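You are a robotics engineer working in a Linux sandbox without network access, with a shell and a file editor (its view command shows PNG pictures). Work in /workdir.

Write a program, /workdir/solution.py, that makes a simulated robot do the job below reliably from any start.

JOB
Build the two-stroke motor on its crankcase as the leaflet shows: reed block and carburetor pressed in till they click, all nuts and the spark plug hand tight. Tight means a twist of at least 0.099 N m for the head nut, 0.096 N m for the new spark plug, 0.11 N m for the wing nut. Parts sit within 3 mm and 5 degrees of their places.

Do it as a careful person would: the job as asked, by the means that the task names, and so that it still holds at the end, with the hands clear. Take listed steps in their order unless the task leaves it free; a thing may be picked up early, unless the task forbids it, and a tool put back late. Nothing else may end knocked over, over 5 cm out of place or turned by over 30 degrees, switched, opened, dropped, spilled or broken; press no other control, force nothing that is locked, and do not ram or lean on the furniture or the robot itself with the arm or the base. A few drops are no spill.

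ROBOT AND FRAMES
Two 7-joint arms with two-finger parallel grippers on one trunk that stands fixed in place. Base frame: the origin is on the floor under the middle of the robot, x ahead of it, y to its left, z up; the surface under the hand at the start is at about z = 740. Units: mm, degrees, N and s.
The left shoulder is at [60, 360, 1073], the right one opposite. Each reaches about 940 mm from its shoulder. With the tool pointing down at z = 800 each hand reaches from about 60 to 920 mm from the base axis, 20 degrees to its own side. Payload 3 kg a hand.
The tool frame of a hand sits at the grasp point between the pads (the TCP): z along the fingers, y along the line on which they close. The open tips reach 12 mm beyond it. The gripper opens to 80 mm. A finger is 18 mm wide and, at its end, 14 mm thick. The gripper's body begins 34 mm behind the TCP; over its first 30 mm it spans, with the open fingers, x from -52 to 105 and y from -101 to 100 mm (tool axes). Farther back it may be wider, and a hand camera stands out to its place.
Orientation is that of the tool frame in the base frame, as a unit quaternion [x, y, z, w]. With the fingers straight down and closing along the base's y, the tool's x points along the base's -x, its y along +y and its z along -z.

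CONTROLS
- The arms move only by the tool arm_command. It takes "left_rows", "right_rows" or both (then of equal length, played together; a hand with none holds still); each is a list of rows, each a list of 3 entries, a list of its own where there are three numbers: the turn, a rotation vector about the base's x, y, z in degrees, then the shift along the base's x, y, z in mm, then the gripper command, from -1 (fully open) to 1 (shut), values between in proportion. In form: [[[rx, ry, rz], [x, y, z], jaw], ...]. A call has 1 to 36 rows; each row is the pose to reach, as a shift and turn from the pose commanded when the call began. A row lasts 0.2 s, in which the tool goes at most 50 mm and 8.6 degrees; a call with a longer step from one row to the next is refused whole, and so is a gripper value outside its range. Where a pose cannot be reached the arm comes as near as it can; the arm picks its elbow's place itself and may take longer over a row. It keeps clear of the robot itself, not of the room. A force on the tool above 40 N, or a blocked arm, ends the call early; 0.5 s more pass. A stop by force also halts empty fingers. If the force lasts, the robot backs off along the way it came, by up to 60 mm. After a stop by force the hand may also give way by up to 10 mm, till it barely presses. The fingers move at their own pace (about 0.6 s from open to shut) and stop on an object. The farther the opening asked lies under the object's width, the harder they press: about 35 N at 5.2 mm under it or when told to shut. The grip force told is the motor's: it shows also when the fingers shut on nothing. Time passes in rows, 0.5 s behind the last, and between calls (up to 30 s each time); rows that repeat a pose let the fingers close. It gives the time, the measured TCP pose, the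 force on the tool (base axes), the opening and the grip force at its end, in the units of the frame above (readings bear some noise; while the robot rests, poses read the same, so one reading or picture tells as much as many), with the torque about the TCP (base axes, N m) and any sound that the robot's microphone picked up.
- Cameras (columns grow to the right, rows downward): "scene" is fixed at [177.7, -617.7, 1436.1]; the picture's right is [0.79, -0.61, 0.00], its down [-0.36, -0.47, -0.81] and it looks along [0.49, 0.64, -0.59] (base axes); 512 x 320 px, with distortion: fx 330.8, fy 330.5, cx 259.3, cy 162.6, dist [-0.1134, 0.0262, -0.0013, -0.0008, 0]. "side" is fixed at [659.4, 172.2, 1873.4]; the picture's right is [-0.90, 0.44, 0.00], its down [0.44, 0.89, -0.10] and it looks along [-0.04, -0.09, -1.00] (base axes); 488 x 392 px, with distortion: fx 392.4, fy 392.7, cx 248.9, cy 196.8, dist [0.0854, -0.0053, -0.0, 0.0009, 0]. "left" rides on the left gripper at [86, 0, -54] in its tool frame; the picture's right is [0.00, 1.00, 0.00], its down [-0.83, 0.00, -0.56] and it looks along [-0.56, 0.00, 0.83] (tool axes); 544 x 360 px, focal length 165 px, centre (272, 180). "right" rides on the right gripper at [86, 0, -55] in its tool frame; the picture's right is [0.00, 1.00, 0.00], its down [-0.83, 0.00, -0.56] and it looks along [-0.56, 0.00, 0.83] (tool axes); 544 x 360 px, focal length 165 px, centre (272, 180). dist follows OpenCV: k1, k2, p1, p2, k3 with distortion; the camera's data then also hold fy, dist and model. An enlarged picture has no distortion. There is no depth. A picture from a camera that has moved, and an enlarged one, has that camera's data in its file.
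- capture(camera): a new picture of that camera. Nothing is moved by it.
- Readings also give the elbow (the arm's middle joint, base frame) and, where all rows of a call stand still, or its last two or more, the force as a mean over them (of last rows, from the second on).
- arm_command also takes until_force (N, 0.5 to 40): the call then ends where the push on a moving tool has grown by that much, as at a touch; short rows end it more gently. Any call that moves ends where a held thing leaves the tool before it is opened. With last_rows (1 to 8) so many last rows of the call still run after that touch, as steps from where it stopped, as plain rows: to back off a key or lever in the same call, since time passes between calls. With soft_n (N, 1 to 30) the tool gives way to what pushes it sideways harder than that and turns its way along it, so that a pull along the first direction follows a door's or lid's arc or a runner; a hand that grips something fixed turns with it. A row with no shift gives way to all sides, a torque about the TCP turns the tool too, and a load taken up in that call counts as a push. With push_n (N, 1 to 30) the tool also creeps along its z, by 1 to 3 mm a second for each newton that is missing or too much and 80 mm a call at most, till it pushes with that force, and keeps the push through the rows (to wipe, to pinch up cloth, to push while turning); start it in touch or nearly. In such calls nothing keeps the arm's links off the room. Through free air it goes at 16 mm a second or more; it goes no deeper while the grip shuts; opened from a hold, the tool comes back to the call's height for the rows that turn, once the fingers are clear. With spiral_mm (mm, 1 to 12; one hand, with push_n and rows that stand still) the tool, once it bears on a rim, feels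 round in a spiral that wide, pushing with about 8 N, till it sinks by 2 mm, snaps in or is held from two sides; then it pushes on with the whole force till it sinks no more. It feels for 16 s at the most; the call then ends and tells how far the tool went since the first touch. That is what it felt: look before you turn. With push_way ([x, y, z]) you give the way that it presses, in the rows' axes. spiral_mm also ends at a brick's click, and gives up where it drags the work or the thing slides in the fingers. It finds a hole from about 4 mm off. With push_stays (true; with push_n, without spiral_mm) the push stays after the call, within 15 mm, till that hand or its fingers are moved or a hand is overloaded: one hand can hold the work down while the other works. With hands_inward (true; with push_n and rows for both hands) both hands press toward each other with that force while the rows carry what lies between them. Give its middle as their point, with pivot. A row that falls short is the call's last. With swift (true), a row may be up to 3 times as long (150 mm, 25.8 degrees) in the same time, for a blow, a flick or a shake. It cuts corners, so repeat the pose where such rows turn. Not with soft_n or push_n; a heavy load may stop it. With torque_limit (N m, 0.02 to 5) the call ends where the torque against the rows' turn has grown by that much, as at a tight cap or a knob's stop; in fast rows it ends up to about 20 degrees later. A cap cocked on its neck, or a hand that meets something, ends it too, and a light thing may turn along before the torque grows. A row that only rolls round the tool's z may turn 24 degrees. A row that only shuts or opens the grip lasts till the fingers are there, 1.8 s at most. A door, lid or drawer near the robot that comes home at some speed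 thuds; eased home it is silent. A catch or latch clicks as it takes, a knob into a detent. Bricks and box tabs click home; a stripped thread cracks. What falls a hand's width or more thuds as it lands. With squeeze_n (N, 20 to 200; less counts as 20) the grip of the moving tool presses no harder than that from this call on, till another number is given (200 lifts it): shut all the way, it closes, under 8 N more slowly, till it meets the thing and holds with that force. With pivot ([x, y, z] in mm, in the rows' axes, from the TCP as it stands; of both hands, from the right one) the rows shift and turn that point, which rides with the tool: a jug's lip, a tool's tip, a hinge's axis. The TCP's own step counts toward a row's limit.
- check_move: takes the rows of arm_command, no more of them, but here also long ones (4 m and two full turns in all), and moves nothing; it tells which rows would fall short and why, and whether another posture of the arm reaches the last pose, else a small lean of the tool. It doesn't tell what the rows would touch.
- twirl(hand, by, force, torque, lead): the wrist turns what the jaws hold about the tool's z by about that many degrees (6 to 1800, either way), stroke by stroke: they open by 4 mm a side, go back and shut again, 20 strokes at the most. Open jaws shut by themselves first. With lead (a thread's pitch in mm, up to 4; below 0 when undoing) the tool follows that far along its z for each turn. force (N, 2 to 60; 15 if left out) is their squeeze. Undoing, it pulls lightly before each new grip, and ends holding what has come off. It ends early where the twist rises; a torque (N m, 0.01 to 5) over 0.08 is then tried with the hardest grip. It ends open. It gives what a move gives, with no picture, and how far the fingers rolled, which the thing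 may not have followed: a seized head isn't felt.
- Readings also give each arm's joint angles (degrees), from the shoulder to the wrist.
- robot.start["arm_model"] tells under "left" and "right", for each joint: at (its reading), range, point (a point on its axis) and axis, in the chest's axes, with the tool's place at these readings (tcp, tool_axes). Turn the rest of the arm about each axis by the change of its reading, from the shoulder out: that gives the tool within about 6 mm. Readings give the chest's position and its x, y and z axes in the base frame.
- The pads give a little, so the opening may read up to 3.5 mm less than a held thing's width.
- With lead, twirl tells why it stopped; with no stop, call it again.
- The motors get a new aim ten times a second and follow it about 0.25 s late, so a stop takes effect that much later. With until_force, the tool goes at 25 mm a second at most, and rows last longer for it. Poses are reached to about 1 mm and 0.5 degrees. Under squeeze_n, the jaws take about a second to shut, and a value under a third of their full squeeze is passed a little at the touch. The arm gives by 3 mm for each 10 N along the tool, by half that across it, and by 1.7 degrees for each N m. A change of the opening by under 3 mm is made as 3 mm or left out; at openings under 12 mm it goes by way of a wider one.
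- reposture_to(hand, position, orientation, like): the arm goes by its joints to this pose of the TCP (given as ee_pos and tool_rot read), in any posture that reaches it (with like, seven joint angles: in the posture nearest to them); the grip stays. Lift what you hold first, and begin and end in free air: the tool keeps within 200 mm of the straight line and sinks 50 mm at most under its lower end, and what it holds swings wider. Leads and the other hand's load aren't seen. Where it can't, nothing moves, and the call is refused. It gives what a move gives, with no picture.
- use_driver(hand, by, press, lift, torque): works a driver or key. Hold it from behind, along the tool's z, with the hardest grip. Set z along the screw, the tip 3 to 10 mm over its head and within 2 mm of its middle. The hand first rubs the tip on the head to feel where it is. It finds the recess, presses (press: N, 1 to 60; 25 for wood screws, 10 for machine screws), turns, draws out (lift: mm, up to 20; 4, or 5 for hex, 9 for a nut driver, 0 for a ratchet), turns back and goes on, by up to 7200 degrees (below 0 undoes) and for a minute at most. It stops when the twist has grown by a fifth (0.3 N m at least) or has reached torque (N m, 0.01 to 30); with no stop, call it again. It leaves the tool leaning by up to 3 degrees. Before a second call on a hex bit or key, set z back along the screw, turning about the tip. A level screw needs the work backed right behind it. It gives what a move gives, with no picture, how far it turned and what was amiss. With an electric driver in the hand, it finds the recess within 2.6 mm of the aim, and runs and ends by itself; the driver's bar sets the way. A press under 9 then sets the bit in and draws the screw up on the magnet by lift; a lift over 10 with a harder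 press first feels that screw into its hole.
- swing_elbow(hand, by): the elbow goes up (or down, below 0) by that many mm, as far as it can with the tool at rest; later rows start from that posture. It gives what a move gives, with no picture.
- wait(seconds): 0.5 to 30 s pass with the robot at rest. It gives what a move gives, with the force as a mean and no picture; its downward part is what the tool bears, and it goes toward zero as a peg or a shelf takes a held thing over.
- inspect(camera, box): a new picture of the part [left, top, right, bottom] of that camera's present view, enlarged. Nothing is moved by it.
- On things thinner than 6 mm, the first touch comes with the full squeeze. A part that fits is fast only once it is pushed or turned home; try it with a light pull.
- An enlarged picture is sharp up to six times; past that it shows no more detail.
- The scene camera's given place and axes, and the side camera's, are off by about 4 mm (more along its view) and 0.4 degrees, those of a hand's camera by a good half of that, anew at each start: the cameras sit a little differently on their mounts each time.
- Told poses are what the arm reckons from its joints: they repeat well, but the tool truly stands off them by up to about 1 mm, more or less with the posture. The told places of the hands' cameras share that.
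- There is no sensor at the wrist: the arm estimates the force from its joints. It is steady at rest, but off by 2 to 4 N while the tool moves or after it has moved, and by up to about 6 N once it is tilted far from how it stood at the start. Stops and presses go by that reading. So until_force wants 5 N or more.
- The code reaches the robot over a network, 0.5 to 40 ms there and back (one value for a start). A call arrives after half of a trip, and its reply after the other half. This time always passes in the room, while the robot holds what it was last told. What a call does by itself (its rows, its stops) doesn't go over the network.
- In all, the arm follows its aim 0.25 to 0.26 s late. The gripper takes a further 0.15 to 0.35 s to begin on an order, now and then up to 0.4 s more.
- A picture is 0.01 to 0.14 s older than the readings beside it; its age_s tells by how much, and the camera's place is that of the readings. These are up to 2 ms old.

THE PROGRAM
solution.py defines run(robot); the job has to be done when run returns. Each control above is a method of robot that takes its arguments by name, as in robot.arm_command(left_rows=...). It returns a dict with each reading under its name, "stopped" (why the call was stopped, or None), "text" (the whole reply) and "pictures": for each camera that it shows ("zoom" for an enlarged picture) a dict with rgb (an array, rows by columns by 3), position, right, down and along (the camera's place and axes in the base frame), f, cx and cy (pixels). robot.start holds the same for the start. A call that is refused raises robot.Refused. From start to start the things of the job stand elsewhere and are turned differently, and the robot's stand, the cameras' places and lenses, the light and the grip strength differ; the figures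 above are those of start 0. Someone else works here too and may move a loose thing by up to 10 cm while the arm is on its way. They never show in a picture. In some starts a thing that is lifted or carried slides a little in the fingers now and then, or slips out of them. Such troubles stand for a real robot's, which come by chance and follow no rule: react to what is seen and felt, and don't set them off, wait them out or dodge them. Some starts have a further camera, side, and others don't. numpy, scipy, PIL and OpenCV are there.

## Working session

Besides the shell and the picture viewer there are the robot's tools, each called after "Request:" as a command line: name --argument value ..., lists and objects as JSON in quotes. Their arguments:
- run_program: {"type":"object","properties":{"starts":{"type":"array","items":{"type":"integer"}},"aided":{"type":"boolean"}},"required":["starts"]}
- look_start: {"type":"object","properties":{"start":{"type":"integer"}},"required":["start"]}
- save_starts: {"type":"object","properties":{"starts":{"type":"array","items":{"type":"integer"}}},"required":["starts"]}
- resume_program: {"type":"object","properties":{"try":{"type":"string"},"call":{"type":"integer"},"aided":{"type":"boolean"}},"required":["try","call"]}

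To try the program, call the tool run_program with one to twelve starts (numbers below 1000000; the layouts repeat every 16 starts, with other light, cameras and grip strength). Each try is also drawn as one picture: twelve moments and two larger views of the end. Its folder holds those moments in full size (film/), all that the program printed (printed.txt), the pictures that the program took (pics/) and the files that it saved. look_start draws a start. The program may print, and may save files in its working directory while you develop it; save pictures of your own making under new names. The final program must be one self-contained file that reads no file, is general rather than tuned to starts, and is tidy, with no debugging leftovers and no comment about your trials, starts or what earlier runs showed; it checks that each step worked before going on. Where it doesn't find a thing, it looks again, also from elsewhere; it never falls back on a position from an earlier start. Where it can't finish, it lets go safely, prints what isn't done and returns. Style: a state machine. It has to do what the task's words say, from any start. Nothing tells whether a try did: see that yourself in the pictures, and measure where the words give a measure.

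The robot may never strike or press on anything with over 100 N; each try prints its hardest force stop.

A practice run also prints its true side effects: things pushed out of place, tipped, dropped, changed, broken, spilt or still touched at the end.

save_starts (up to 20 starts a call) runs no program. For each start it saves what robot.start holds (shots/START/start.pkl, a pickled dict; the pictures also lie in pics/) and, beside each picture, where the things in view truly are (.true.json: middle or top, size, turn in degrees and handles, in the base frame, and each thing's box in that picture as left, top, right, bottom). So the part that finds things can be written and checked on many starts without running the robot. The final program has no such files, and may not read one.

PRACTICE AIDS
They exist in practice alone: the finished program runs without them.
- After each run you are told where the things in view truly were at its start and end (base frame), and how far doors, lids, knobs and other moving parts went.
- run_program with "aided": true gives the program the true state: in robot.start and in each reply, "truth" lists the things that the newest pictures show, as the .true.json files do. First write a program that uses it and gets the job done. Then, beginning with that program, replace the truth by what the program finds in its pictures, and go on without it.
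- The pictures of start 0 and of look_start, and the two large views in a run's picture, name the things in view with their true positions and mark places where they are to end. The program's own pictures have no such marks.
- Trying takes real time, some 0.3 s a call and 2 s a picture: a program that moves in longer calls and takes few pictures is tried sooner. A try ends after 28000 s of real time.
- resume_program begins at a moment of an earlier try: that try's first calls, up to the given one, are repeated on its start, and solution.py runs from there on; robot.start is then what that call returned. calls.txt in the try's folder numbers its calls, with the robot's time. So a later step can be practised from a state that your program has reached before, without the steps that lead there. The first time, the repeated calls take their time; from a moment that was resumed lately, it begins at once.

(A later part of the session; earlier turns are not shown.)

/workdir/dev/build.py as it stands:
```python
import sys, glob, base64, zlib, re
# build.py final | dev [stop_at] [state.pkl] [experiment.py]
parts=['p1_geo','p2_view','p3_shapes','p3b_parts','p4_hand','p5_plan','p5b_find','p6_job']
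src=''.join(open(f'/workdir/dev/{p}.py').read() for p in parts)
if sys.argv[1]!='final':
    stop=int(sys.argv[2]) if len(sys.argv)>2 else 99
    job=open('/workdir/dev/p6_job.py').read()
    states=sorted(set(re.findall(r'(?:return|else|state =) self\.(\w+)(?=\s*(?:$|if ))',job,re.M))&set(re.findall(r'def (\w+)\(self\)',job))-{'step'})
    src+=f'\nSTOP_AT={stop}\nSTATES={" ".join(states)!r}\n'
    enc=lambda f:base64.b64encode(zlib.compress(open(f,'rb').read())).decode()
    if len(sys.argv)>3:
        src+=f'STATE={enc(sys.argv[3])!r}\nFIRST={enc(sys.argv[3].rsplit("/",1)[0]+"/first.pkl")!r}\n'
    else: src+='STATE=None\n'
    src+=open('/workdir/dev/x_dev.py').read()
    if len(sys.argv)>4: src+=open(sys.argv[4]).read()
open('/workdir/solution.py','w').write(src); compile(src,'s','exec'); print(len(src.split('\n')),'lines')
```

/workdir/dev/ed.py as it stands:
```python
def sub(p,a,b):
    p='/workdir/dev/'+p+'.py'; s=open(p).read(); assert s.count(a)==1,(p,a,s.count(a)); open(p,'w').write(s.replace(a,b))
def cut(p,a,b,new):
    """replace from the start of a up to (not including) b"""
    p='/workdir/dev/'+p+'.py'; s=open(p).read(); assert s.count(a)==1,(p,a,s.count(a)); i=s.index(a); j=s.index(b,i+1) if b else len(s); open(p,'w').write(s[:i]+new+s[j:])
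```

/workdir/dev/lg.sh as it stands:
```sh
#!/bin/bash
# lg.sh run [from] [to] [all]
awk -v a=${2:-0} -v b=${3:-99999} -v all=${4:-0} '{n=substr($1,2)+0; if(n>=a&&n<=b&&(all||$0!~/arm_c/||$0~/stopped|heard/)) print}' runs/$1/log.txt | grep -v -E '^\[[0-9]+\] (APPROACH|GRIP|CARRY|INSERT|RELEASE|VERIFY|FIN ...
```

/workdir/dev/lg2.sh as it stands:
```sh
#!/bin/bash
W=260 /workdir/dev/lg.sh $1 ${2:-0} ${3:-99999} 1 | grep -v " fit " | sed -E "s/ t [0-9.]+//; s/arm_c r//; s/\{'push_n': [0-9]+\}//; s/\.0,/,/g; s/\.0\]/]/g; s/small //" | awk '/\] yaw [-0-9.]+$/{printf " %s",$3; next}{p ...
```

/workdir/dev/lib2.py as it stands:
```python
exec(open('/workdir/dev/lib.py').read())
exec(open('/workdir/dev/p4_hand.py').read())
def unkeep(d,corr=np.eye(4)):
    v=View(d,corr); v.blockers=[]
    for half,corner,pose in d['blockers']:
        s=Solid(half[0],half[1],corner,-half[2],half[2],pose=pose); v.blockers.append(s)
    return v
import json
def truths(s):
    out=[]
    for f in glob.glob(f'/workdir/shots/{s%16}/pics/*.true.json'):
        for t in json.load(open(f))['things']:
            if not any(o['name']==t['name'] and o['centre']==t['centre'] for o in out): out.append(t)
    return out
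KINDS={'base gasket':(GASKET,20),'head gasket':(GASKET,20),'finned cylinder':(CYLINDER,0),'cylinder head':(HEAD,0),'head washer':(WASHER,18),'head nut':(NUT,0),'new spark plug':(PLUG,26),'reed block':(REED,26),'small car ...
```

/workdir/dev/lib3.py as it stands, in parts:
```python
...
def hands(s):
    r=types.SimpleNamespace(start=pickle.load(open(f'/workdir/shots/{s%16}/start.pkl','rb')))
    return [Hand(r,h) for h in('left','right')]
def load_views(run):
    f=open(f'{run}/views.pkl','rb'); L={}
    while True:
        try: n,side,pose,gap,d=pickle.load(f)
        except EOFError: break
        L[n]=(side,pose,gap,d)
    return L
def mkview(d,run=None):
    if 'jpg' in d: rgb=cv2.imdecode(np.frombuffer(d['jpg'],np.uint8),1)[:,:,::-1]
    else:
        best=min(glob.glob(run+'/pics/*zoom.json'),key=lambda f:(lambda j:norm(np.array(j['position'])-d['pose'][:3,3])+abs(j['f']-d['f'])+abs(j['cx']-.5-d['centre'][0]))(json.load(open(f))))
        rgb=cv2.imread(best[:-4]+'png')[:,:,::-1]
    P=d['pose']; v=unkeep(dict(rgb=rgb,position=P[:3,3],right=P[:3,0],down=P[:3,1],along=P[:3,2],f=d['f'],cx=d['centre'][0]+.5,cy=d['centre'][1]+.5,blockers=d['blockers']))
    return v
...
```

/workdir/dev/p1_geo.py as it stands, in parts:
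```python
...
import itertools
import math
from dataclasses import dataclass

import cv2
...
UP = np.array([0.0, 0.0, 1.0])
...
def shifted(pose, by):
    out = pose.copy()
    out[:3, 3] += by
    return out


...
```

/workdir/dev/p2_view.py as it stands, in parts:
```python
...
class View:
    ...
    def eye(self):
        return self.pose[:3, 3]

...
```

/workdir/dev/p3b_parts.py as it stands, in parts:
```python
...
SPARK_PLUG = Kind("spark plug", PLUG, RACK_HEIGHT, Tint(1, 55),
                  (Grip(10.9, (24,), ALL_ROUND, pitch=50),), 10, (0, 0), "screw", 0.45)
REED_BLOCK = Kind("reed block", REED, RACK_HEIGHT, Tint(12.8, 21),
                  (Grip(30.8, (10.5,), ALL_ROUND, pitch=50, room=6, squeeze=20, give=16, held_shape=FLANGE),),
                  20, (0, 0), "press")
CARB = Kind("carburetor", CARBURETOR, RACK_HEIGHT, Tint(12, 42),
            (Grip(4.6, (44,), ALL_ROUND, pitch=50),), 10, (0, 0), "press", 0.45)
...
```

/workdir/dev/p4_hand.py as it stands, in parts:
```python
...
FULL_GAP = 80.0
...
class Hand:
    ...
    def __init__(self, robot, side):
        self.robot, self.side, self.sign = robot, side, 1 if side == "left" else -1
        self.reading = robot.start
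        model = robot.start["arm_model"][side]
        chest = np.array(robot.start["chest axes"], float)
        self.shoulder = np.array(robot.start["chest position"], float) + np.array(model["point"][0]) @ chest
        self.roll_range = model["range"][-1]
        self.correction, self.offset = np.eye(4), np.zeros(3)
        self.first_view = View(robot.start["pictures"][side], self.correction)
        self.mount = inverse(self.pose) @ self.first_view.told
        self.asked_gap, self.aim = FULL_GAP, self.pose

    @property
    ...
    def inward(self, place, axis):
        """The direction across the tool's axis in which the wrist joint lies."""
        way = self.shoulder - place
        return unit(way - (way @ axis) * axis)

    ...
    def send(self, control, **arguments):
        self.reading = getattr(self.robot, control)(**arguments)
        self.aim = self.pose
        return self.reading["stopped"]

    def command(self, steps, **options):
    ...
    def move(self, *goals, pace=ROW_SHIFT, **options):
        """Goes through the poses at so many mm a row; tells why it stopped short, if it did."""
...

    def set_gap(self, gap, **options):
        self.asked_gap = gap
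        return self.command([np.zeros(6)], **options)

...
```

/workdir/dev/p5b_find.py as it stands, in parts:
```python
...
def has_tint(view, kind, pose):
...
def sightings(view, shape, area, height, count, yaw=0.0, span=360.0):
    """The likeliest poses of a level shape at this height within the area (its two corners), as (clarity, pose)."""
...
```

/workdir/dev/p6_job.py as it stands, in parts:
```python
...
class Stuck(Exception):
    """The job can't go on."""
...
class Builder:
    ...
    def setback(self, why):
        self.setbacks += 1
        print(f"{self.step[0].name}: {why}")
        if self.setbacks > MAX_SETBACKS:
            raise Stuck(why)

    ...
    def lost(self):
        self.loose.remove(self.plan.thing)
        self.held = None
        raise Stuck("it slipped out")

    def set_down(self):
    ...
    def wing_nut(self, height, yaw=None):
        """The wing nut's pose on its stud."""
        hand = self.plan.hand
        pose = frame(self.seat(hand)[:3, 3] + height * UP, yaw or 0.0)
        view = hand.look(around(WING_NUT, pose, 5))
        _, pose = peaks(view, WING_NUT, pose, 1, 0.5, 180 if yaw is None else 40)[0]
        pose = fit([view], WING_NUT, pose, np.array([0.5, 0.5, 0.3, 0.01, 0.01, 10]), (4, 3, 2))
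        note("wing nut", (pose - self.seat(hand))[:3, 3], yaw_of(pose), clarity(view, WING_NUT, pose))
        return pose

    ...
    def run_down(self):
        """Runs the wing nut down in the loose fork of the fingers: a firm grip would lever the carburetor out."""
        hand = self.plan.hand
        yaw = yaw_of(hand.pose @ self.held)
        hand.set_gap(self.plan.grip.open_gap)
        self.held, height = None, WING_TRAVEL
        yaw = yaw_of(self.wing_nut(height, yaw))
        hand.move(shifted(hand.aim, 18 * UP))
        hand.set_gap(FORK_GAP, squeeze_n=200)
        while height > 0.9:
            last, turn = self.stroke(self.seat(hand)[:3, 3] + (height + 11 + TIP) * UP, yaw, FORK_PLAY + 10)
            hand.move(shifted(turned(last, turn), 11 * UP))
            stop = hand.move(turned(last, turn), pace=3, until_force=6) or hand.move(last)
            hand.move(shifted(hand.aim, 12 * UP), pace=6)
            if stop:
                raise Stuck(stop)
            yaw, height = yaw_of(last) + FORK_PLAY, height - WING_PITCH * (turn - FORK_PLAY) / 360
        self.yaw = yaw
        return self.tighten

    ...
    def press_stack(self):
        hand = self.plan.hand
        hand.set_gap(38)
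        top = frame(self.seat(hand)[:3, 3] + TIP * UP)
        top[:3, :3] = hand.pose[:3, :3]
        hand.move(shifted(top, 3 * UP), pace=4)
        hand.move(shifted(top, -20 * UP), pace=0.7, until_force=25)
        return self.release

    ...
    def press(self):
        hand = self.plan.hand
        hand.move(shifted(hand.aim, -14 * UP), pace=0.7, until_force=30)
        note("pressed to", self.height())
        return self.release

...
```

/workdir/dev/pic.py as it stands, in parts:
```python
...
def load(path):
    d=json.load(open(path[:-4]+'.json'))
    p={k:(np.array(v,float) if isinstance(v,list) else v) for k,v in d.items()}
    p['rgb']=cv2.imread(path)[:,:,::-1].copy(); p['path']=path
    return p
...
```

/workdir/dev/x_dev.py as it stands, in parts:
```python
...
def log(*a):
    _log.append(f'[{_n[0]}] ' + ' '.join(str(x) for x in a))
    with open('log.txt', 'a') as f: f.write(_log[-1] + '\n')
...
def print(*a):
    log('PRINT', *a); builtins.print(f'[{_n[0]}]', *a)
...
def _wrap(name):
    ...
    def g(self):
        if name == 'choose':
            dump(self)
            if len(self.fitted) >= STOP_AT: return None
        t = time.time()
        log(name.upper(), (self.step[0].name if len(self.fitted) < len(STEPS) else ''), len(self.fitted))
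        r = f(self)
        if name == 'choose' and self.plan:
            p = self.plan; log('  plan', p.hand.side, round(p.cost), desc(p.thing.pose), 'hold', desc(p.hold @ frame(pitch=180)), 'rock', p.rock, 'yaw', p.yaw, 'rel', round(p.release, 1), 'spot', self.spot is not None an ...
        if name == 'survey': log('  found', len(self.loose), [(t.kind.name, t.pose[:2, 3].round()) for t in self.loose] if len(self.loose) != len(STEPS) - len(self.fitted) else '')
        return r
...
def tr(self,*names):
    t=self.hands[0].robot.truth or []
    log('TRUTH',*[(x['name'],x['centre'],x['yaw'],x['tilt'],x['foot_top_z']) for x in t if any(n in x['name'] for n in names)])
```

```bash
cd /workdir; cat dev/lib3.py | cut -c1-220; ls runs | tr '\n' ' '; ls shots | tr '\n' ' '; ls shots/0
```

```text
import sys, types
sys.path.insert(0,'/workdir/dev')
exec(open('/workdir/dev/lib2.py').read())
for f in ('p3b_parts','p5_plan','p5b_find'): exec(open(f'/workdir/dev/{f}.py').read())
def hands(s):
    r=types.SimpleNamespace(start=pickle.load(open(f'/workdir/shots/{s%16}/start.pkl','rb')))
    return [Hand(r,h) for h in('left','right')]
def load_views(run):
    f=open(f'{run}/views.pkl','rb'); L={}
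    while True:
        try: n,side,pose,gap,d=pickle.load(f)
        except EOFError: break
        L[n]=(side,pose,gap,d)
    return L
def mkview(d,run=None):
    if 'jpg' in d: rgb=cv2.imdecode(np.frombuffer(d['jpg'],np.uint8),1)[:,:,::-1]
    else:
        best=min(glob.glob(run+'/pics/*zoom.json'),key=lambda f:(lambda j:norm(np.array(j['position'])-d['pose'][:3,3])+abs(j['f']-d['f'])+abs(j['cx']-.5-d['centre'][0]))(json.load(open(f))))
        rgb=cv2.imread(best[:-4]+'png')[:,:,::-1]
    P=d['pose']; v=unkeep(dict(rgb=rgb,position=P[:3,3],right=P[:3,0],down=P[:3,1],along=P[:3,2],f=d['f'],cx=d['centre'][0]+.5,cy=d['centre'][1]+.5,blockers=d['blockers']))
    return v
import re
def fits(run):
    out=[]
    for l in open(f'{run}/log.txt'):
        m=re.match(r'\[(\d+)\]\s+fit (\d+) (\w+) (\w+) \(([^)]*)\) y(\S+) t(\S+)',l)
        if m: out.append((int(m[1]),m[3],m[4],frame([float(x) for x in m[5].split(',')],float(m[6]))))
    return out
def overlay(v,S,p,sc=1.0,col=(0,255,0),flip=True):
    im=np.ascontiguousarray(v.rgb[:,:,::-1].astype(np.uint8)); im=cv2.resize(im,None,fx=sc,fy=sc,interpolation=cv2.INTER_CUBIC)
    e,_=v.seen(S,p)
    for q in v.outline(e)[1]: cv2.circle(im,tuple(np.round(((q+.5)*sc-.5)*16).astype(int)),18,col,-1,cv2.LINE_AA,4)
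    return im[::-1,::-1].copy() if flip else im
def tile(ims,cols,out='/tmp/a.png'):
    h=max(i.shape[0] for i in ims); w=max(i.shape[1] for i in ims)
    ims=[cv2.copyMakeBorder(i,0,h-i.shape[0],0,w-i.shape[1],0) for i in ims]
    while len(ims)%cols: ims.append(np.zeros_like(ims[0]))
    cv2.imwrite(out,np.vstack([np.hstack(ims[i:i+cols]) for i in range(0,len(ims),cols)]))
def desc(p): return f'({p[0,3]:.2f},{p[1,3]:.2f},{p[2,3]:.2f}) y{yaw_of(p):.1f} t{tilt_of(p):.1f}'
np.set_printoptions(precision=2,suppress=True,linewidth=200)
exec(open('/workdir/dev/p6_job.py').read())
KN={k.name:k for k,_,_ in STEPS}; SH={k:v for k,v in list(globals().items()) if isinstance(v,Shape)}
def builder(run,n):
    d=pickle.load(open(f'/workdir/runs/{run}/state_{n}.pkl','rb')); first=pickle.load(open(f'/workdir/runs/{run}/first.pkl','rb'))
    for s in ('left', 'right'): first['pictures'][s]['rgb'] = np.zeros((360, 544, 3), np.uint8)
    b=Builder(types.SimpleNamespace(start=first))
    for h,e in zip(b.hands,d['engine']): b.engine[h]=e
    b.fixtures={SH[k]:p for k,p in d['fixtures'].items()}; b.loose=[Thing(KN[k],p) for k,p in d['loose']]; b.fitted=[Thing(KN[k],p) for k,p in d['fitted']]
    return b
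002_start0 003_start0 004_start0 005_start0 006_start16 007_start0 008_start1 008_start2 008_start3 008_start4 008_start5 008_start6 008_start7 008_start8 009_start3 010_start0 010_start2 010_start4 010_start6 011_start6 012_start0 012_start4 012_start7 012_start9 013_start7 014_start7 015_start0 015_start3 015_start5 015_start9 016_start0 017_start0 018_start0 019_start0 020_start0 021_start0 022_start0 023_start0 024_start0 025_start0 026_start0 027_start0 028_start0 029_start0 030_start0 031_start0 032_start0 033_start0 034_start0 035_start0 0 1 10 11 12 13 14 15 2 3 4 5 6 7 8 9 pics
start.pkl
```

```bash
cd /workdir; cat > dev/t16.py <<'EOF'
exec(open('/workdir/dev/lib3.py').read())
import os
for run in ['010_start0','010_start2','010_start4','010_start6','012_start7','012_start9','015_start3','015_start5','016_start0']:
    if not os.path.exists(f'runs/{run}/views.pkl'): continue
    L=load_views('runs/'+run)
    big=[(n,x) for n,x in L.items() if 'jpg' in x[3] and len(x[3]['jpg'])>250000]
    for n,(side,pose,gap,d) in big[:6]:
        v=mkview(d,'runs/'+run)
        if v.size[0]<1200: continue
        mid=v.eye[:2]+(90,0); area=(mid-300,mid+300)
        out=[]
        for k in (SPARK_PLUG,REED_BLOCK,CARB):
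            f=sightings(v,k.shape,area,739.5+k.rest,6)
            out.append([(round(c,2),int(has_tint(v,k,p)),tuple(p[:2,3].round().astype(int).tolist())) for c,p in f[:2]])
        if max(o[0][0] for o in out)>0.42: print(run,n,side,*out)
EOF
time python dev/t16.py
```

```text
010_start2 132 right [(0.58, 1, (938, -177)), (0.35, 1, (643, -303))] [(0.72, 1, (901, -231)), (0.38, 1, (872, -290))] [(0.71, 1, (860, -291)), (0.32, 1, (838, -287))]
016_start0 424 right [(0.26, 1, (657, -362)), (0.22, 1, (909, -3))] [(0.69, 1, (910, -227)), (0.37, 1, (903, -297))] [(0.67, 1, (890, -297)), (0.21, 1, (691, -16))]
real	0m40.739s
user	0m40.820s
sys	0m0.575s
```

```bash
cd /workdir; python - <<'EOF'
exec(open('/workdir/dev/ed.py').read())
sub('p4_hand','''    def set_gap(self, gap, **options):''','''    def push_down(self, force):
        """Presses straight down until the force is reached. The aim leans inward, as the arm gives outward under load."""
        way = 0.08 * self.inward(self.pose[:3, 3], UP) - UP
        return self.move(shifted(self.aim, (8 + 0.6 * force) * way), pace=0.75, until_force=force)

    def set_gap(self, gap, **options):''')
sub('p4_hand','''        self.aim = self.pose
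        return self.reading["stopped"]''','''        self.aim = self.pose
        self.heard += re.findall("snap|pop|thud|crack", "".join(re.findall("heard:.*", self.reading["text"])))
        return self.reading["stopped"]''')
sub('p4_hand','''        self.asked_gap, self.aim = FULL_GAP, self.pose
''','''        self.asked_gap, self.aim, self.heard = FULL_GAP, self.pose, []
''')
sub('p1_geo','import math\n','import math\nimport re\n')
sub('p6_job','''        hand.move(shifted(hand.aim, -14 * UP), pace=0.7, until_force=30)
''','''        hand.push_down(30)
''')
sub('p6_job','''        hand.move(shifted(top, -20 * UP), pace=0.7, until_force=25)
''','''        hand.push_down(25)
''')
sub('p6_job','''        while height > 0.9:
''','''        while height > 0.65:
''')
sub('p6_job','''        self.loose.remove(self.plan.thing)
        self.held = None
        raise Stuck("it slipped out")
''','''        hand = self.plan.hand
        self.held = None
        hand.set_gap(FULL_GAP)
        self.setback("it slipped out")
        return self.survey
''')
sub('x_dev','''        if name == 'survey': log(''','''        if name in ('verify', 'lost'):
            if name == 'lost':
                for cam in ('scene', self.plan.hand.side): self.hands[0].robot.capture(camera=cam); tr(self, self.plan.thing.kind.name.split()[-1][:5])
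            else: tr(self, self.plan.thing.kind.name.split()[-1][:5])
        if name == 'survey': log(''')
EOF
python dev/build.py dev
```

```text
1621 lines
```

Request:
run_program --starts '[1,2,3,5,8,10,11,13]' --aided true

```text
start 1: the program ran to its end; ended at 1459 s after 494 calls; force stops 0; side effects: none; picture: runs/036_start1/film.png
truly, at the start (base frame, mm): base gasket middle [705.0, 419.0, 761.0], turned -103.0 degrees; finned cylinder middle [850.0, 202.0, 766.0], turned -77.0 degrees; head gasket middle [677.0, 302.0, 761.0], turned -103.0 degrees; cylinder head middle [827.0, 397.0, 754.0], turned -112.0 degrees; head washer middle [638.0, 451.0, 760.0], turned -103.0 degrees; head washer middle [627.0, 402.0, 760.0], turned -103.0 degrees; head washer middle [615.0, 353.0, 760.0], turned -103.0 degrees; head washer middle [603.0, 305.0, 760.0], turned -103.0 degrees; filter dish middle [741.0, -142.0, 745.0], turned -113.0 degrees; pleated filter middle [722.0, -227.0, 754.0], turned -108.0 degrees; filter cover middle [839.0, -366.0, 745.0], turned -90.0 degrees; head nut middle [640.0, -98.0, 746.0], turned -73.0 degrees; head nut middle [563.0, -69.0, 746.0], turned -38.0 degrees; head nut middle [592.0, -224.0, 746.0], turned -38.0 degrees; head nut middle [660.0, -201.0, 746.0], turned -43.0 degrees; new spark plug middle [844.0, -137.0, 789.0], turned -73.0 degrees
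truly, at the end (base frame, mm): base gasket middle [735.0, 80.0, 821.0], turned 90.0 degrees; finned cylinder middle [735.0, 72.0, 848.0], turned 90.0 degrees; head gasket middle [735.0, 80.0, 874.0], turned -90.0 degrees; cylinder head middle [736.0, 80.0, 889.0], turned 90.0 degrees; head washer middle [755.0, 53.0, 901.0], turned 151.0 degrees; head washer middle [715.0, 108.0, 901.0], turned 166.0 degrees; head washer middle [715.0, 54.0, 901.0], turned 16.0 degrees; head washer middle [755.0, 108.0, 901.0], turned 16.0 degrees; filter dish middle [736.0, -22.0, 889.0], turned -128.0 degrees; pleated filter middle [736.0, -22.0, 900.0], turned -93.0 degrees; filter cover middle [735.0, -22.0, 912.0], turned -60.0 degrees; head nut middle [715.0, 107.0, 909.0], turned -86.0 degrees; head nut middle [755.0, 53.0, 909.0], turned -38.0 degrees; head nut middle [755.0, 107.0, 909.0], turned -30.0 degrees; head nut middle [715.0, 53.0, 909.0], turned -44.0 degrees; new spark plug middle [736.0, 80.0, 926.0], turned -60.0 degrees
[494] Not done: stopped in row 4 (right hand): the force on the tool changed by as much as was asked; the commanded pose now lies on the row's line, as far along as the tool got

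start 2: the program ran to its end; ended at 2099 s after 869 calls; force stops 0; side effects: none; picture: runs/036_start2/film.png
truly, at the start (base frame, mm): base gasket middle [671.0, 407.0, 761.0], turned -91.0 degrees; finned cylinder middle [849.0, 174.0, 766.0], turned -81.0 degrees; head gasket middle [670.0, 287.0, 761.0], turned -91.0 degrees; cylinder head middle [837.0, 307.0, 754.0], turned -114.0 degrees; head washer middle [599.0, 423.0, 760.0], turned -91.0 degrees; head washer middle [598.0, 373.0, 760.0], turned -91.0 degrees; head washer middle [598.0, 323.0, 760.0], turned -91.0 degrees; head washer middle [598.0, 273.0, 760.0], turned -91.0 degrees; filter dish middle [726.0, -142.0, 745.0], turned -101.0 degrees; pleated filter middle [768.0, -219.0, 754.0], turned -87.0 degrees; filter cover middle [736.0, -332.0, 745.0], turned -97.0 degrees; head nut middle [568.0, -81.0, 746.0], turned -113.0 degrees; head nut middle [587.0, -146.0, 746.0], turned -86.0 degrees; head nut middle [652.0, -202.0, 746.0], turned -27.0 degrees; head nut middle [631.0, -304.0, 746.0], turned -61.0 degrees; new spark plug middle [936.0, -177.0, 789.0], turned -124.0 degrees
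truly, at the end (base frame, mm): base gasket middle [735.0, 80.0, 821.0], turned -90.0 degrees; finned cylinder middle [735.0, 88.0, 848.0], turned -90.0 degrees; head gasket middle [735.0, 80.0, 874.0], turned -90.0 degrees; cylinder head middle [735.0, 81.0, 889.0], turned -90.0 degrees; head washer middle [715.0, 53.0, 901.0], turned 14.0 degrees; head washer middle [755.0, 107.0, 901.0], turned 14.0 degrees; head washer middle [755.0, 53.0, 901.0], turned -31.0 degrees; filter dish middle [736.0, -21.0, 890.0], turned -131.0 degrees; pleated filter middle [736.0, -21.0, 901.0], turned -73.0 degrees; filter cover middle [736.0, -22.0, 913.0], turned 6.0 degrees; head nut middle [755.0, 53.0, 909.0], turned -96.0 degrees; head nut middle [715.0, 107.0, 909.0], turned -85.0 degrees; head nut middle [715.0, 53.0, 909.0], turned -106.0 degrees; head nut middle [755.0, 107.0, 909.0], turned -30.0 degrees; new spark plug middle [735.0, 81.0, 926.0], turned -143.0 degrees; reed block middle [735.0, -22.0, 822.0], turned -88.0 degrees
[869] Not done: the wing nut doesn't come tight

start 3: the program ran to its end; ended at 1663 s after 599 calls; force stops 1, the hardest at 40 N; side effects: none; picture: runs/036_start3/film.png
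truly, at the start (base frame, mm): base gasket middle [692.0, 394.0, 761.0], turned -88.0 degrees; finned cylinder middle [800.0, 249.0, 766.0], turned -72.0 degrees; head gasket middle [696.0, 274.0, 761.0], turned -88.0 degrees; cylinder head middle [802.0, 382.0, 754.0], turned -129.0 degrees; head washer middle [620.0, 407.0, 760.0], turned -88.0 degrees; head washer middle [622.0, 357.0, 760.0], turned -88.0 degrees; head washer middle [623.0, 307.0, 760.0], turned -88.0 degrees; head washer middle [625.0, 257.0, 760.0], turned -88.0 degrees; filter dish middle [739.0, -141.0, 745.0], turned -73.0 degrees; pleated filter middle [740.0, -252.0, 754.0], turned -102.0 degrees; filter cover middle [719.0, -332.0, 745.0], turned -85.0 degrees; head nut middle [563.0, -111.0, 746.0], turned -100.0 degrees; head nut middle [578.0, -179.0, 746.0], turned -60.0 degrees; head nut middle [667.0, -229.0, 746.0], turned -50.0 degrees; head nut middle [602.0, -251.0, 746.0], turned -34.0 degrees; new spark plug middle [885.0, -161.0, 789.0], turned -98.0 degrees
truly, at the end (base frame, mm): base gasket middle [735.0, 80.0, 821.0], turned -91.0 degrees; finned cylinder middle [735.0, 88.0, 848.0], turned -90.0 degrees; head gasket middle [735.0, 80.0, 874.0], turned -90.0 degrees; cylinder head middle [735.0, 80.0, 889.0], turned 90.0 degrees; head washer middle [715.0, 54.0, 901.0], turned 6.0 degrees; head washer middle [755.0, 107.0, 901.0], turned 17.0 degrees; head washer middle [715.0, 107.0, 901.0], turned -14.0 degrees; head washer middle [755.0, 53.0, 901.0], turned -29.0 degrees; filter dish middle [736.0, -22.0, 888.0], turned -89.0 degrees; pleated filter middle [736.0, -22.0, 900.0], turned -90.0 degrees; filter cover middle [735.0, -22.0, 912.0], turned -13.0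 degrees; head nut middle [755.0, 53.0, 909.0], turned -99.0 degrees; head nut middle [715.0, 107.0, 909.0], turned -26.0 degrees; head nut middle [755.0, 107.0, 909.0], turned -31.0 degrees; head nut middle [715.0, 53.0, 909.0], turned -36.0 degrees; new spark plug middle [735.0, 80.0, 926.0], turned -133.0 degrees

start 5: the program ran to its end; ended at 1527 s after 543 calls; force stops 0; side effects: none; picture: runs/036_start5/film.png
truly, at the start (base frame, mm): base gasket middle [688.0, 171.0, 761.0], turned -92.0 degrees; finned cylinder middle [815.0, 56.0, 766.0], turned -112.0 degrees; head gasket middle [685.0, 51.0, 761.0], turned -92.0 degrees; cylinder head middle [851.0, 176.0, 754.0], turned -89.0 degrees; head washer middle [617.0, 188.0, 760.0], turned -92.0 degrees; head washer middle [615.0, 138.0, 760.0], turned -92.0 degrees; head washer middle [614.0, 88.0, 760.0], turned -92.0 degrees; head washer middle [612.0, 38.0, 760.0], turned -92.0 degrees; filter dish middle [851.0, -267.0, 745.0], turned -105.0 degrees; pleated filter middle [748.0, -466.0, 754.0], turned -60.0 degrees; filter cover middle [754.0, -549.0, 745.0], turned -103.0 degrees; head nut middle [757.0, -374.0, 746.0], turned -72.0 degrees; head nut middle [683.0, -313.0, 746.0], turned -63.0 degrees; head nut middle [643.0, -368.0, 746.0], turned -38.0 degrees; head nut middle [612.0, -501.0, 746.0], turned -35.0 degrees; new spark plug middle [856.0, -392.0, 789.0], turned -65.0 degrees
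truly, at the end (base frame, mm): base gasket middle [735.0, -119.0, 821.0], turned -90.0 degrees; finned cylinder middle [735.0, -112.0, 848.0], turned -90.0 degrees; head gasket middle [735.0, -120.0, 874.0], turned -90.0 degrees; cylinder head middle [735.0, -120.0, 889.0], turned -90.0 degrees; filter dish middle [851.0, -267.0, 745.0], turned -105.0 degrees; pleated filter middle [748.0, -466.0, 754.0], turned -60.0 degrees; filter cover middle [754.0, -549.0, 745.0], turned -103.0 degrees; head nut middle [755.0, -147.0, 909.0], turned -52.0 degrees; head nut middle [715.0, -147.0, 909.0], turned -119.0 degrees; head nut middle [715.0, -93.0, 909.0], turned -56.0 degrees; head nut middle [755.0, -93.0, 909.0], turned 0.0 degrees; new spark plug middle [735.0, -120.0, 926.0], turned 150.0 degrees; reed block middle [735.0, -222.0, 821.0], turned 92.0 degrees; small carburetor middle [735.0, -236.0, 879.0], turned -89.0 degrees; wing nut middle [683.0, -436.0, 749.0], turned -70.0 degrees; parts block middle [889.0, -462.0, 753.0], turned -65.0 degrees
[413] filter dish: the fingers met something: stopped in row 5 (right hand): the arm was blocked (forearm on something outside); the commanded pose is now the measured one
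[431] filter dish: the fingers met something: stopped in row 5 (right hand): the arm was blocked (forearm on something outside); the commanded pose is now the measured one
[453] filter dish: the fingers met something: stopped in row 6 (right hand): the arm was blocked (forearm on something outside); the commanded pose is now the measured one
[481] filter dish: the fingers met something: stopped in row 5 (right hand): the arm was blocked (forearm on something outside); the commanded pose is now the measured one
[503] filter dish: the fingers met something: stopped in row 6 (right hand): the arm was blocked (forearm on something outside); the commanded pose is now the measured one
[521] filter dish: the fingers met something: stopped in row 6 (right hand): the arm was blocked (forearm on something outside); the commanded pose is now the measured one
[543] filter dish: the fingers met something: stopped in row 6 (right hand): the arm was blocked (forearm on something outside); the commanded pose is now the measured one
[543] Not done: the fingers met something: stopped in row 6 (right hand): the arm was blocked (forearm on something outside); the commanded pose is now the measured one

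start 8: the program ran to its end; ended at 1662 s after 605 calls; force stops 0; side effects: none; picture: runs/036_start8/film.png
truly, at the start (base frame, mm): base gasket middle [695.0, 378.0, 761.0], turned -96.0 degrees; finned cylinder middle [825.0, 205.0, 766.0], turned -62.0 degrees; head gasket middle [684.0, 259.0, 761.0], turned -96.0 degrees; cylinder head middle [830.0, 391.0, 754.0], turned -116.0 degrees; head washer middle [625.0, 400.0, 760.0], turned -96.0 degrees; head washer middle [620.0, 350.0, 760.0], turned -96.0 degrees; head washer middle [615.0, 301.0, 760.0], turned -96.0 degrees; head washer middle [611.0, 251.0, 760.0], turned -96.0 degrees; filter dish middle [747.0, -147.0, 745.0], turned -92.0 degrees; pleated filter middle [717.0, -242.0, 754.0], turned -104.0 degrees; filter cover middle [744.0, -323.0, 745.0], turned -83.0 degrees; head nut middle [604.0, -142.0, 746.0], turned -97.0 degrees; head nut middle [610.0, -200.0, 746.0], turned -70.0 degrees; head nut middle [648.0, -104.0, 746.0], turned -42.0 degrees; head nut middle [575.0, -262.0, 746.0], turned -39.0 degrees; new spark plug middle [827.0, -198.0, 789.0], turned -78.0 degrees
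truly, at the end (base frame, mm): base gasket middle [735.0, 80.0, 821.0], turned -90.0 degrees; finned cylinder middle [735.0, 89.0, 848.0], turned -90.0 degrees; head gasket middle [736.0, 81.0, 874.0], turned -90.0 degrees; cylinder head middle [735.0, 80.0, 889.0], turned 90.0 degrees; head washer middle [715.0, 53.0, 901.0], turned 9.0 degrees; head washer middle [715.0, 107.0, 901.0], turned -21.0 degrees; head washer middle [755.0, 53.0, 901.0], turned -36.0 degrees; filter dish middle [736.0, -21.0, 888.0], turned -36.0 degrees; pleated filter middle [736.0, -21.0, 900.0], turned -93.0 degrees; filter cover middle [736.0, -22.0, 912.0], turned -28.0 degrees; head nut middle [755.0, 53.0, 909.0], turned -101.0 degrees; head nut middle [755.0, 107.0, 909.0], turned -33.0 degrees; head nut middle [715.0, 107.0, 909.0], turned -88.0 degrees; head nut middle [715.0, 53.0, 909.0], turned -50.0 degrees; new spark plug middle [735.0, 80.0, 926.0], turned -14.0 degrees; reed block middle [735.0, -22.0, 820.0], turned 88.0 degrees

start 10: the program ran to its end; ended at 2086 s after 895 calls; force stops 0; side effects: none; picture: runs/036_start10/film.png
truly, at the start (base frame, mm): base gasket middle [699.0, 394.0, 761.0], turned -95.0 degrees; finned cylinder middle [820.0, 228.0, 766.0], turned -79.0 degrees; head gasket middle [689.0, 274.0, 761.0], turned -95.0 degrees; cylinder head middle [811.0, 384.0, 754.0], turned -108.0 degrees; head washer middle [629.0, 415.0, 760.0], turned -95.0 degrees; head washer middle [625.0, 365.0, 760.0], turned -95.0 degrees; head washer middle [620.0, 315.0, 760.0], turned -95.0 degrees; head washer middle [616.0, 266.0, 760.0], turned -95.0 degrees; filter dish middle [738.0, -151.0, 745.0], turned -93.0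 degrees; pleated filter middle [731.0, -244.0, 754.0], turned -82.0 degrees; filter cover middle [743.0, -357.0, 745.0], turned -59.0 degrees; head nut middle [549.0, -47.0, 746.0], turned -99.0 degrees; head nut middle [579.0, -127.0, 746.0], turned -87.0 degrees; head nut middle [650.0, -199.0, 746.0], turned -33.0 degrees; head nut middle [626.0, -252.0, 746.0], turned -38.0 degrees; new spark plug middle [871.0, -139.0, 789.0], turned -93.0 degrees
truly, at the end (base frame, mm): base gasket middle [735.0, 80.0, 821.0], turned -90.0 degrees; finned cylinder middle [735.0, 88.0, 848.0], turned -90.0 degrees; head gasket middle [735.0, 80.0, 874.0], turned -90.0 degrees; cylinder head middle [735.0, 80.0, 889.0], turned 90.0 degrees; head washer middle [755.0, 53.0, 901.0], turned 159.0 degrees; head washer middle [715.0, 53.0, 901.0], turned 10.0 degrees; head washer middle [755.0, 107.0, 901.0], turned 10.0 degrees; head washer middle [715.0, 107.0, 901.0], turned -20.0 degrees; filter dish middle [735.0, -22.0, 890.0], turned -106.0 degrees; pleated filter middle [735.0, -22.0, 901.0], turned -65.0 degrees; filter cover middle [735.0, -22.0, 913.0], turned 48.0 degrees; head nut middle [755.0, 53.0, 909.0], turned -96.0 degrees; head nut middle [715.0, 107.0, 909.0], turned -86.0 degrees; head nut middle [715.0, 53.0, 909.0], turned -44.0 degrees; head nut middle [755.0, 107.0, 909.0], turned -30.0 degrees; new spark plug middle [735.0, 80.0, 926.0], turned -119.0 degrees
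[895] Not done: the wing nut doesn't come tight

start 11: the program ran to its end; ended at 1554 s after 561 calls; force stops 0; side effects: none; picture: runs/036_start11/film.png
truly, at the start (base frame, mm): base gasket middle [687.0, 360.0, 761.0], turned -76.0 degrees; finned cylinder middle [859.0, 226.0, 766.0], turned -85.0 degrees; head gasket middle [716.0, 243.0, 761.0], turned -76.0 degrees; cylinder head middle [848.0, 409.0, 754.0], turned -58.0 degrees; head washer middle [613.0, 357.0, 760.0], turned -76.0 degrees; head washer middle [625.0, 308.0, 760.0], turned -76.0 degrees; head washer middle [638.0, 260.0, 760.0], turned -76.0 degrees; head washer middle [650.0, 211.0, 760.0], turned -76.0 degrees; filter dish middle [743.0, -148.0, 745.0], turned -61.0 degrees; pleated filter middle [744.0, -230.0, 754.0], turned -92.0 degrees; filter cover middle [746.0, -329.0, 745.0], turned -89.0 degrees; head nut middle [573.0, -71.0, 746.0], turned -59.0 degrees; head nut middle [656.0, -173.0, 746.0], turned -62.0 degrees; head nut middle [690.0, -231.0, 746.0], turned -82.0 degrees; head nut middle [588.0, -231.0, 746.0], turned -53.0 degrees; new spark plug middle [896.0, -180.0, 789.0], turned -113.0 degrees
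truly, at the end (base frame, mm): base gasket middle [735.0, 80.0, 821.0], turned -90.0 degrees; finned cylinder middle [735.0, 88.0, 848.0], turned -90.0 degrees; head gasket middle [735.0, 80.0, 874.0], turned -90.0 degrees; cylinder head middle [736.0, 79.0, 889.0], turned -90.0 degrees; head washer middle [715.0, 53.0, 901.0], turned 14.0 degrees; head washer middle [755.0, 107.0, 901.0], turned 15.0 degrees; head washer middle [715.0, 107.0, 901.0], turned -40.0 degrees; head washer middle [755.0, 53.0, 901.0], turned -31.0 degrees; filter dish middle [735.0, -22.0, 889.0], turned -77.0 degrees; pleated filter middle [735.0, -22.0, 900.0], turned -78.0 degrees; filter cover middle [735.0, -22.0, 912.0], turned 16.0 degrees; head nut middle [755.0, 53.0, 909.0], turned -37.0 degrees; head nut middle [755.0, 107.0, 909.0], turned -29.0 degrees; head nut middle [715.0, 53.0, 909.0], turned -43.0 degrees; head nut middle [715.0, 107.0, 909.0], turned -59.0 degrees; new spark plug middle [736.0, 79.0, 926.0], turned 178.0 degrees
[359] spark plug: the grip missed it
[371] spark plug: not found
[561] Not done: stopped in row 4 (right hand): the force on the tool changed by as much as was asked; the commanded pose now lies on the row's line, as far along as the tool got

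start 13: the program ran to its end; ended at 1494 s after 511 calls; force stops 0; side effects: ts reed is still touched; picture: runs/036_start13/film.png
truly, at the start (base frame, mm): base gasket middle [689.0, 420.0, 761.0], turned -96.0 degrees; finned cylinder middle [826.0, 219.0, 766.0], turned -106.0 degrees; head gasket middle [676.0, 301.0, 761.0], turned -96.0 degrees; cylinder head middle [809.0, 405.0, 754.0], turned -63.0 degrees; head washer middle [619.0, 443.0, 760.0], turned -96.0 degrees; head washer middle [613.0, 393.0, 760.0], turned -96.0 degrees; head washer middle [608.0, 343.0, 760.0], turned -96.0 degrees; head washer middle [603.0, 293.0, 760.0], turned -96.0 degrees; filter dish middle [761.0, -122.0, 745.0], turned -86.0 degrees; pleated filter middle [787.0, -265.0, 754.0], turned -81.0 degrees; filter cover middle [815.0, -366.0, 745.0], turned -88.0 degrees; head nut middle [628.0, -62.0, 746.0], turned -83.0 degrees; head nut middle [683.0, -125.0, 746.0], turned -67.0 degrees; head nut middle [569.0, -87.0, 746.0], turned -70.0 degrees; head nut middle [700.0, -311.0, 746.0], turned -40.0 degrees; new spark plug middle [913.0, -166.0, 789.0], turned -80.0 degrees
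truly, at the end (base frame, mm): base gasket middle [735.0, 80.0, 821.0], turned -90.0 degrees; finned cylinder middle [735.0, 88.0, 848.0], turned -90.0 degrees; head gasket middle [735.0, 80.0, 874.0], turned -90.0 degrees; cylinder head middle [736.0, 80.0, 889.0], turned -90.0 degrees; head washer middle [755.0, 107.0, 901.0], turned 8.0 degrees; head washer middle [715.0, 107.0, 901.0], turned -24.0 degrees; head washer middle [715.0, 53.0, 901.0], turned -50.0 degrees; head washer middle [756.0, 53.0, 901.0], turned -30.0 degrees; filter dish middle [761.0, -122.0, 745.0], turned -86.0 degrees; pleated filter middle [787.0, -265.0, 754.0], turned -81.0 degrees; filter cover middle [815.0, -366.0, 745.0], turned -88.0 degrees; head nut middle [755.0, 53.0, 909.0], turned -103.0 degrees; head nut middle [755.0, 107.0, 909.0], turned -33.0 degrees; head nut middle [715.0, 107.0, 909.0], turned -27.0 degrees; head nut middle [715.0, 53.0, 909.0], turned -31.0 degrees; new spark plug middle [736.0, 80.0, 926.0], turned -103.0 degrees
[116] cylinder head: not where it was
[340] spark plug: not found
[371] spark plug: the grip missed it
[403] spark plug: the grip missed it
[431] spark plug: the grip missed it
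[443] spark plug: not found
[510] lution.py", line 1588, in g
    r = f(self)
  File "solution.py", line 1304, in set_down
    hand.move(self.target(-2), pace=1, until_force=6)
    ~~~~~~~~~^^^^^^^^^^^^^^^^^^^^^^^^^^^^^^^^^^^^^^^^
  File "solution.py", line 804, in move
    stop = self.command(steps, **options)
  File "solution.py", line 784, in command
    stop = self.send("arm_command", **{self.side + "_rows": rows}, **options)
  File "solution.py", line 774, in send
    self.reading = getattr(self.robot, control)(**arguments)
                   ~~~~~~~~~~~~~~~~~~~~~~~~~~~~^^^^^^^^^^^^^
  File "solution.py", line 1521, in call
    r = getattr(s.r, name)(**kw); _n[0] += 1
           ~~~~~~~~~~~~^^
Refused: row 1 steps farther than a row can; nothing moved
```

```bash
cd /workdir; for s in 1 2 3 8 10 11; do echo "== $s"; dev/lg2.sh 036_start$s | awk '/CHOOSE reed/{f=1} f' | grep -E "twirl|heard|PRINT|pressed|RUN_DOWN|TIGHTEN|PRESS|NOTE verify|CHOOSE (dish|filter|wing|carb)" | sed -E "s/M \[[^]]*\]//; s/\{[^}]*\}//; s/\[[0-9.]+, [-0-9.]+, [0-9.]+\]//; s/fingers rolled: //; s/strokes: //; s/stopped: it has come off.*/OFF/; s/stopped in row.*force on the tool.*/FORCE/; s/stopped: the twist.*/TIGHT/; s/ gap [0-9.]+ [0-9.]+//; s/twirl r 0 +F \[[^]]*\]/tw/" | cut -c1-110 | tr '\n' ';' | sed -E 's/ +/ /g' | cut -c1-1900; echo; done
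```

```text
== 1
[369] PRESS reed block 13;[370] 35 F [-6.1, -1.4, 4.5] heard: snap FORCE;[370] NOTE pressed to 0.09;[375] NOTE verify [-0.17 0.08 0.35] [0.48 0.15 0.6 ] 0.65;[375] CHOOSE carburetor 14;[393] PRESS carburetor 14;[394] 35 F [-0.4, 0.9, 1] heard: snap FORCE;[394] NOTE pressed to -1.1;[395] 1 F [-1, -0.4, 1.7] heard: pop;[396] 2 F [-0.1, -0.5, -1] heard: snap;[399] NOTE verify [0.06 -0.04 0.18] [0.17 -0.08 -0.19] 0.74;[399] CHOOSE filter dish 15;[421] NOTE verify [0.23 -0.06 0.17] [-0.19 0.66 0. ] 0.76;[443] NOTE verify [0.08 -0.06 0.77] [0.06 0.43 0. ] 0.83;[443] CHOOSE filter cover 17;[465] NOTE verify [0.02 0.07 -0.67] [-0.13 0.2 0. ] 0.78;[465] CHOOSE wing nut 18;[482] RUN_DOWN wing nut 18;[494] PRINT Not done: FORCE;

== 2
[382] PRESS reed block 13;[383] NOTE pressed to -4.95;[388] NOTE verify [0.15 0.05 1.07] [-0.36 0.2 -1.27] 0.59;[388] CHOOSE carburetor 14;[405] PRESS carburetor 14;[406] 35 F [0.8, 0.5, 1.3] heard: snap FORCE;[406] NOTE pressed to -1.29;[407] 1 F [-0.2, -0.1, 3.1] heard: snap;[411] NOTE verify [0.09 -0.03 0.29] [0.15 -0.27 0.08] 0.73;[411] CHOOSE filter dish 15;[433] NOTE verify [0.28 -0.03 0.31] [-0.17 0.59 0. ] 0.76;[455] NOTE verify [0.06 0.03 1.15] [-0.27 0.29 0. ] 0.83;[455] CHOOSE filter cover 17;[477] NOTE verify [0.06 -0.14 -0.68] [-0.11 -0.18 0. ] 0.74;[477] CHOOSE wing nut 18;[493] RUN_DOWN wing nut 18;[567] TIGHTEN wing nut 18;[573] tw 55.0 1;[583] tw 55.0 1;[588] tw 34.0 1 OFF;[592] tw 55.0 1;[600] tw 38.0 1 stopped: the grip shut on nothing;[612] tw 55.0 1;[625] tw heard: pop 16.0 1 OFF;[626] 1 F [1.8, -0.6, 0.3] heard: snap;[634] tw 29.0 1 OFF;[638] tw 38.0 1 stopped: the grip shut on nothing;[650] tw 55.0 1;[656] tw heard: pop 38.0 2 OFF;[668] tw 55.0 1;[679] tw 55.0 1;[689] tw 55.0 1;[697] tw 55.0 1;[709] tw 55.0 2;[722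] tw 55.0 2;[735] tw 55.0 1;[747] tw 55.0 1;[759] tw 55.0 1;[771] tw 55.0 1;[779] tw 55.0 1;[791] tw 55.0 1;[803] tw 55.0 1;[815] tw 38.0 1 stopped: the grip shut on nothing;[828] tw 19.0 1 stopped: the grip shut on nothing;[840] tw 55.0 1;[851] tw 55.0 1;[857] tw 55.0 1;[868] tw 55.0 1;[869] PRINT Not done: the wing nut doesn't come tight;

== 3
[380] PRESS reed block 13;[381] 35 F [3.3, 3.5, -1.2] heard: snap FORCE;[381] NOTE pressed to -0.64;[386] NOTE verify [0.06 -0.08 -0.06] [-0.38 0.38 -0.59] 0.62;[386] CHOOSE carburetor 14;[403] PRESS carburetor 14;[404] 35 F [-1.4, 0.4, -4.7] heard: snap stops so far: 1, the hardest at 40 N FORCE;[404] NOTE pressed to -2.56;[409] NOTE verify [-0.06 0.15 0.09] [0.01 0.14 0.95] 0.72;[409] CHOOSE filter dish 15;[431] NOTE verify [0.11 0.22 0.7 ] [-0.52 1. 0.01] 0.74;[453] NOTE verify [0.06 0.05 0.53] [-0.47 0.52 0. ] 0.81;[453] CHOOSE filter cover 17;[475] NOTE verify [-0.04 -0.18 -0.44] [0.15 0.24 0. ] 0.74;[475] CHOOSE wing nut 18;[491] RUN_DOWN wing nut 18;[565] TIGHTEN wing nut 18;[569] tw stops so far: 1, the hardest at 40 N 55.0 1;[573] tw heard: pop stops so far: 1, the hardest at 40 N 38.0 1 OFF;[574] 1 F [-2.2, -0.4, -2.9] heard: snap stops so far: 1, the hardest at 40 N;[582] tw stops so far: 1, the hardest at 40 N 55.0 1;[586] tw stops so far: 1, the hardest at 40 N 55.0 1;[590] tw stops so far: 1, the hardest at 40 N 25.0 2 TIGHT;[591] PRESS_STACK wing nut 18;[599] NOTE verify [-0.01 0. -0.24] [0.23 -0.18 0.18] 0.36;

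== 8
[368] PRESS reed block 13;[369] 35 F [-6.4, -0.7, 2.7] heard: snap FORCE;[369] NOTE pressed to -0.2;[374] NOTE verify [0.32 0.02 -0.11] [-0.47 -0.1 -0.11] 0.6;[374] CHOOSE carburetor 14;[392] PRESS carburetor 14;[393] 35 F [-4.9, -1.9, 1.4] heard: snap FORCE;[393] NOTE pressed to 0.14;[398] NOTE verify [-0.02 0.13 0.24] [0.14 0.35 0.29] 0.75;[398] CHOOSE filter dish 15;[421] NOTE verify [0.22 -0.05 0.65] [-0.51 0.81 -0. ] 0.73;[443] NOTE verify [0.09 -0. 1.26] [-0.24 0.53 -0. ] 0.82;[443] CHOOSE filter cover 17;[465] NOTE verify [0.14 -0.24 -0.28] [-0.32 0.38 0. ] 0.78;[465] CHOOSE wing nut 18;[481] RUN_DOWN wing nut 18;[555] TIGHTEN wing nut 18;[561] tw 55.0 1;[569] tw 55.0 1;[574] tw 55.0 1;[586] tw 55.0 1 OFF;[596] tw 2.0 2 TIGHT;[597] PRESS_STACK wing nut 18;[605] NOTE verify [0.03 0.06 -1. ] [-0.03 -0.69 1.17] 0.33;

== 10
[383] PRESS reed block 13;[384] 35 F [-5.1, -1.6, 0.9] heard: snap FORCE;[384] NOTE pressed to 0.97;[389] NOTE verify [-0.07 0.04 -0.02] [0.14 0.09 0.4 ] 0.62;[389] CHOOSE carburetor 14;[407] PRESS carburetor 14;[408] 35 F [2.8, 1.3, -0.8] heard: snap FORCE;[408] NOTE pressed to -2.11;[409] 1 F [1.5, 0, 1.3] heard: pop;[410] 2 F [-0.5, -1.9, -1.3] heard: snap;[413] NOTE verify [0.22 -0.14 0.69] [0.16 -0.03 -0.39] 0.71;[413] CHOOSE filter dish 15;[435] NOTE verify [0.07 -0.29 -1. ] [0.15 -0.01 -0. ] 0.74;[457] NOTE verify [0.02 0. -0.13] [-0.1 0.1 0. ] 0.81;[457] CHOOSE filter cover 17;[479] NOTE verify [-0.15 0.2 -0.82] [0.52 -0.09 -0. ] 0.75;[479] CHOOSE wing nut 18;[495] RUN_DOWN wing nut 18;[569] TIGHTEN wing nut 18;[577] tw 55.0 1;[589] tw 55.0 1;[598] tw heard: pop, pop 55.0 1 OFF;[599] 1 F [1.4, -1.2, -2.8] heard: snap, snap;[610] tw heard: pop 55.0 1 OFF;[622] tw 55.0 1;[630] tw 55.0 1;[642] tw 55.0 2;[654] tw 55.0 1;[660] tw 55.0 1;[672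] tw 55.0 1;[684] tw 20.0 1 stopped: the grip shut on nothing;[696] tw 55.0 1;[704] tw 55.0 2;[716] tw 55.0 1;[728] tw 55.0 1;[740] tw 55.0 1;[752] tw 55.0 1;[764] tw 55.0 1;[776] tw 55.0 1;[786] tw 55.0 1;[798] tw 55.0 1;[810] tw 55.0 1;[822] tw 55.0 1;[828] tw 55.0 1;[840] tw 20.0 1 stopped: the grip shut on nothing;[852] tw 55.0 1;[864] tw 38.0 1 stopped: the grip shut on nothing;[876] tw 55.0 1;[882] tw 55.0 1;[894] tw 55.0 1;[895] PRINT Not done: the wing nut doesn't come tight;

== 11
[436] PRESS reed block 13;[437] 35 F [-3.4, -1.1, 4.8] heard: snap FORCE;[437] NOTE pressed to -0.93;[442] NOTE verify [-0.02 -0.19 0.3 ] [-0.45 0.24 1.38] 0.59;[442] CHOOSE carburetor 14;[459] PRESS carburetor 14;[460] 35 F [-5, 0.1, 0.9] heard: snap FORCE;[460] NOTE pressed to 0.21;[465] NOTE verify [0.11 -0.08 0.56] [0.11 -0.16 0.07] 0.76;[465] CHOOSE filter dish 15;[487] NOTE verify [0.07 0.13 0.48] [-0.36 0.58 0. ] 0.71;[509] NOTE verify [0.04 0.04 0.96] [-0.33 0.37 -0. ] 0.83;[509] CHOOSE filter cover 17;[531] NOTE verify [0.02 -0.12 -0.29] [0.16 -0.27 0. ] 0.74;[531] CHOOSE wing nut 18;[549] RUN_DOWN wing nut 18;[560] 4 F [-0.3, -0.2, 0] heard: pop FORCE;[561] 2 F [-0.5, -1, -1.4] heard: snap;[561] PRINT Not done: FORCE;
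```

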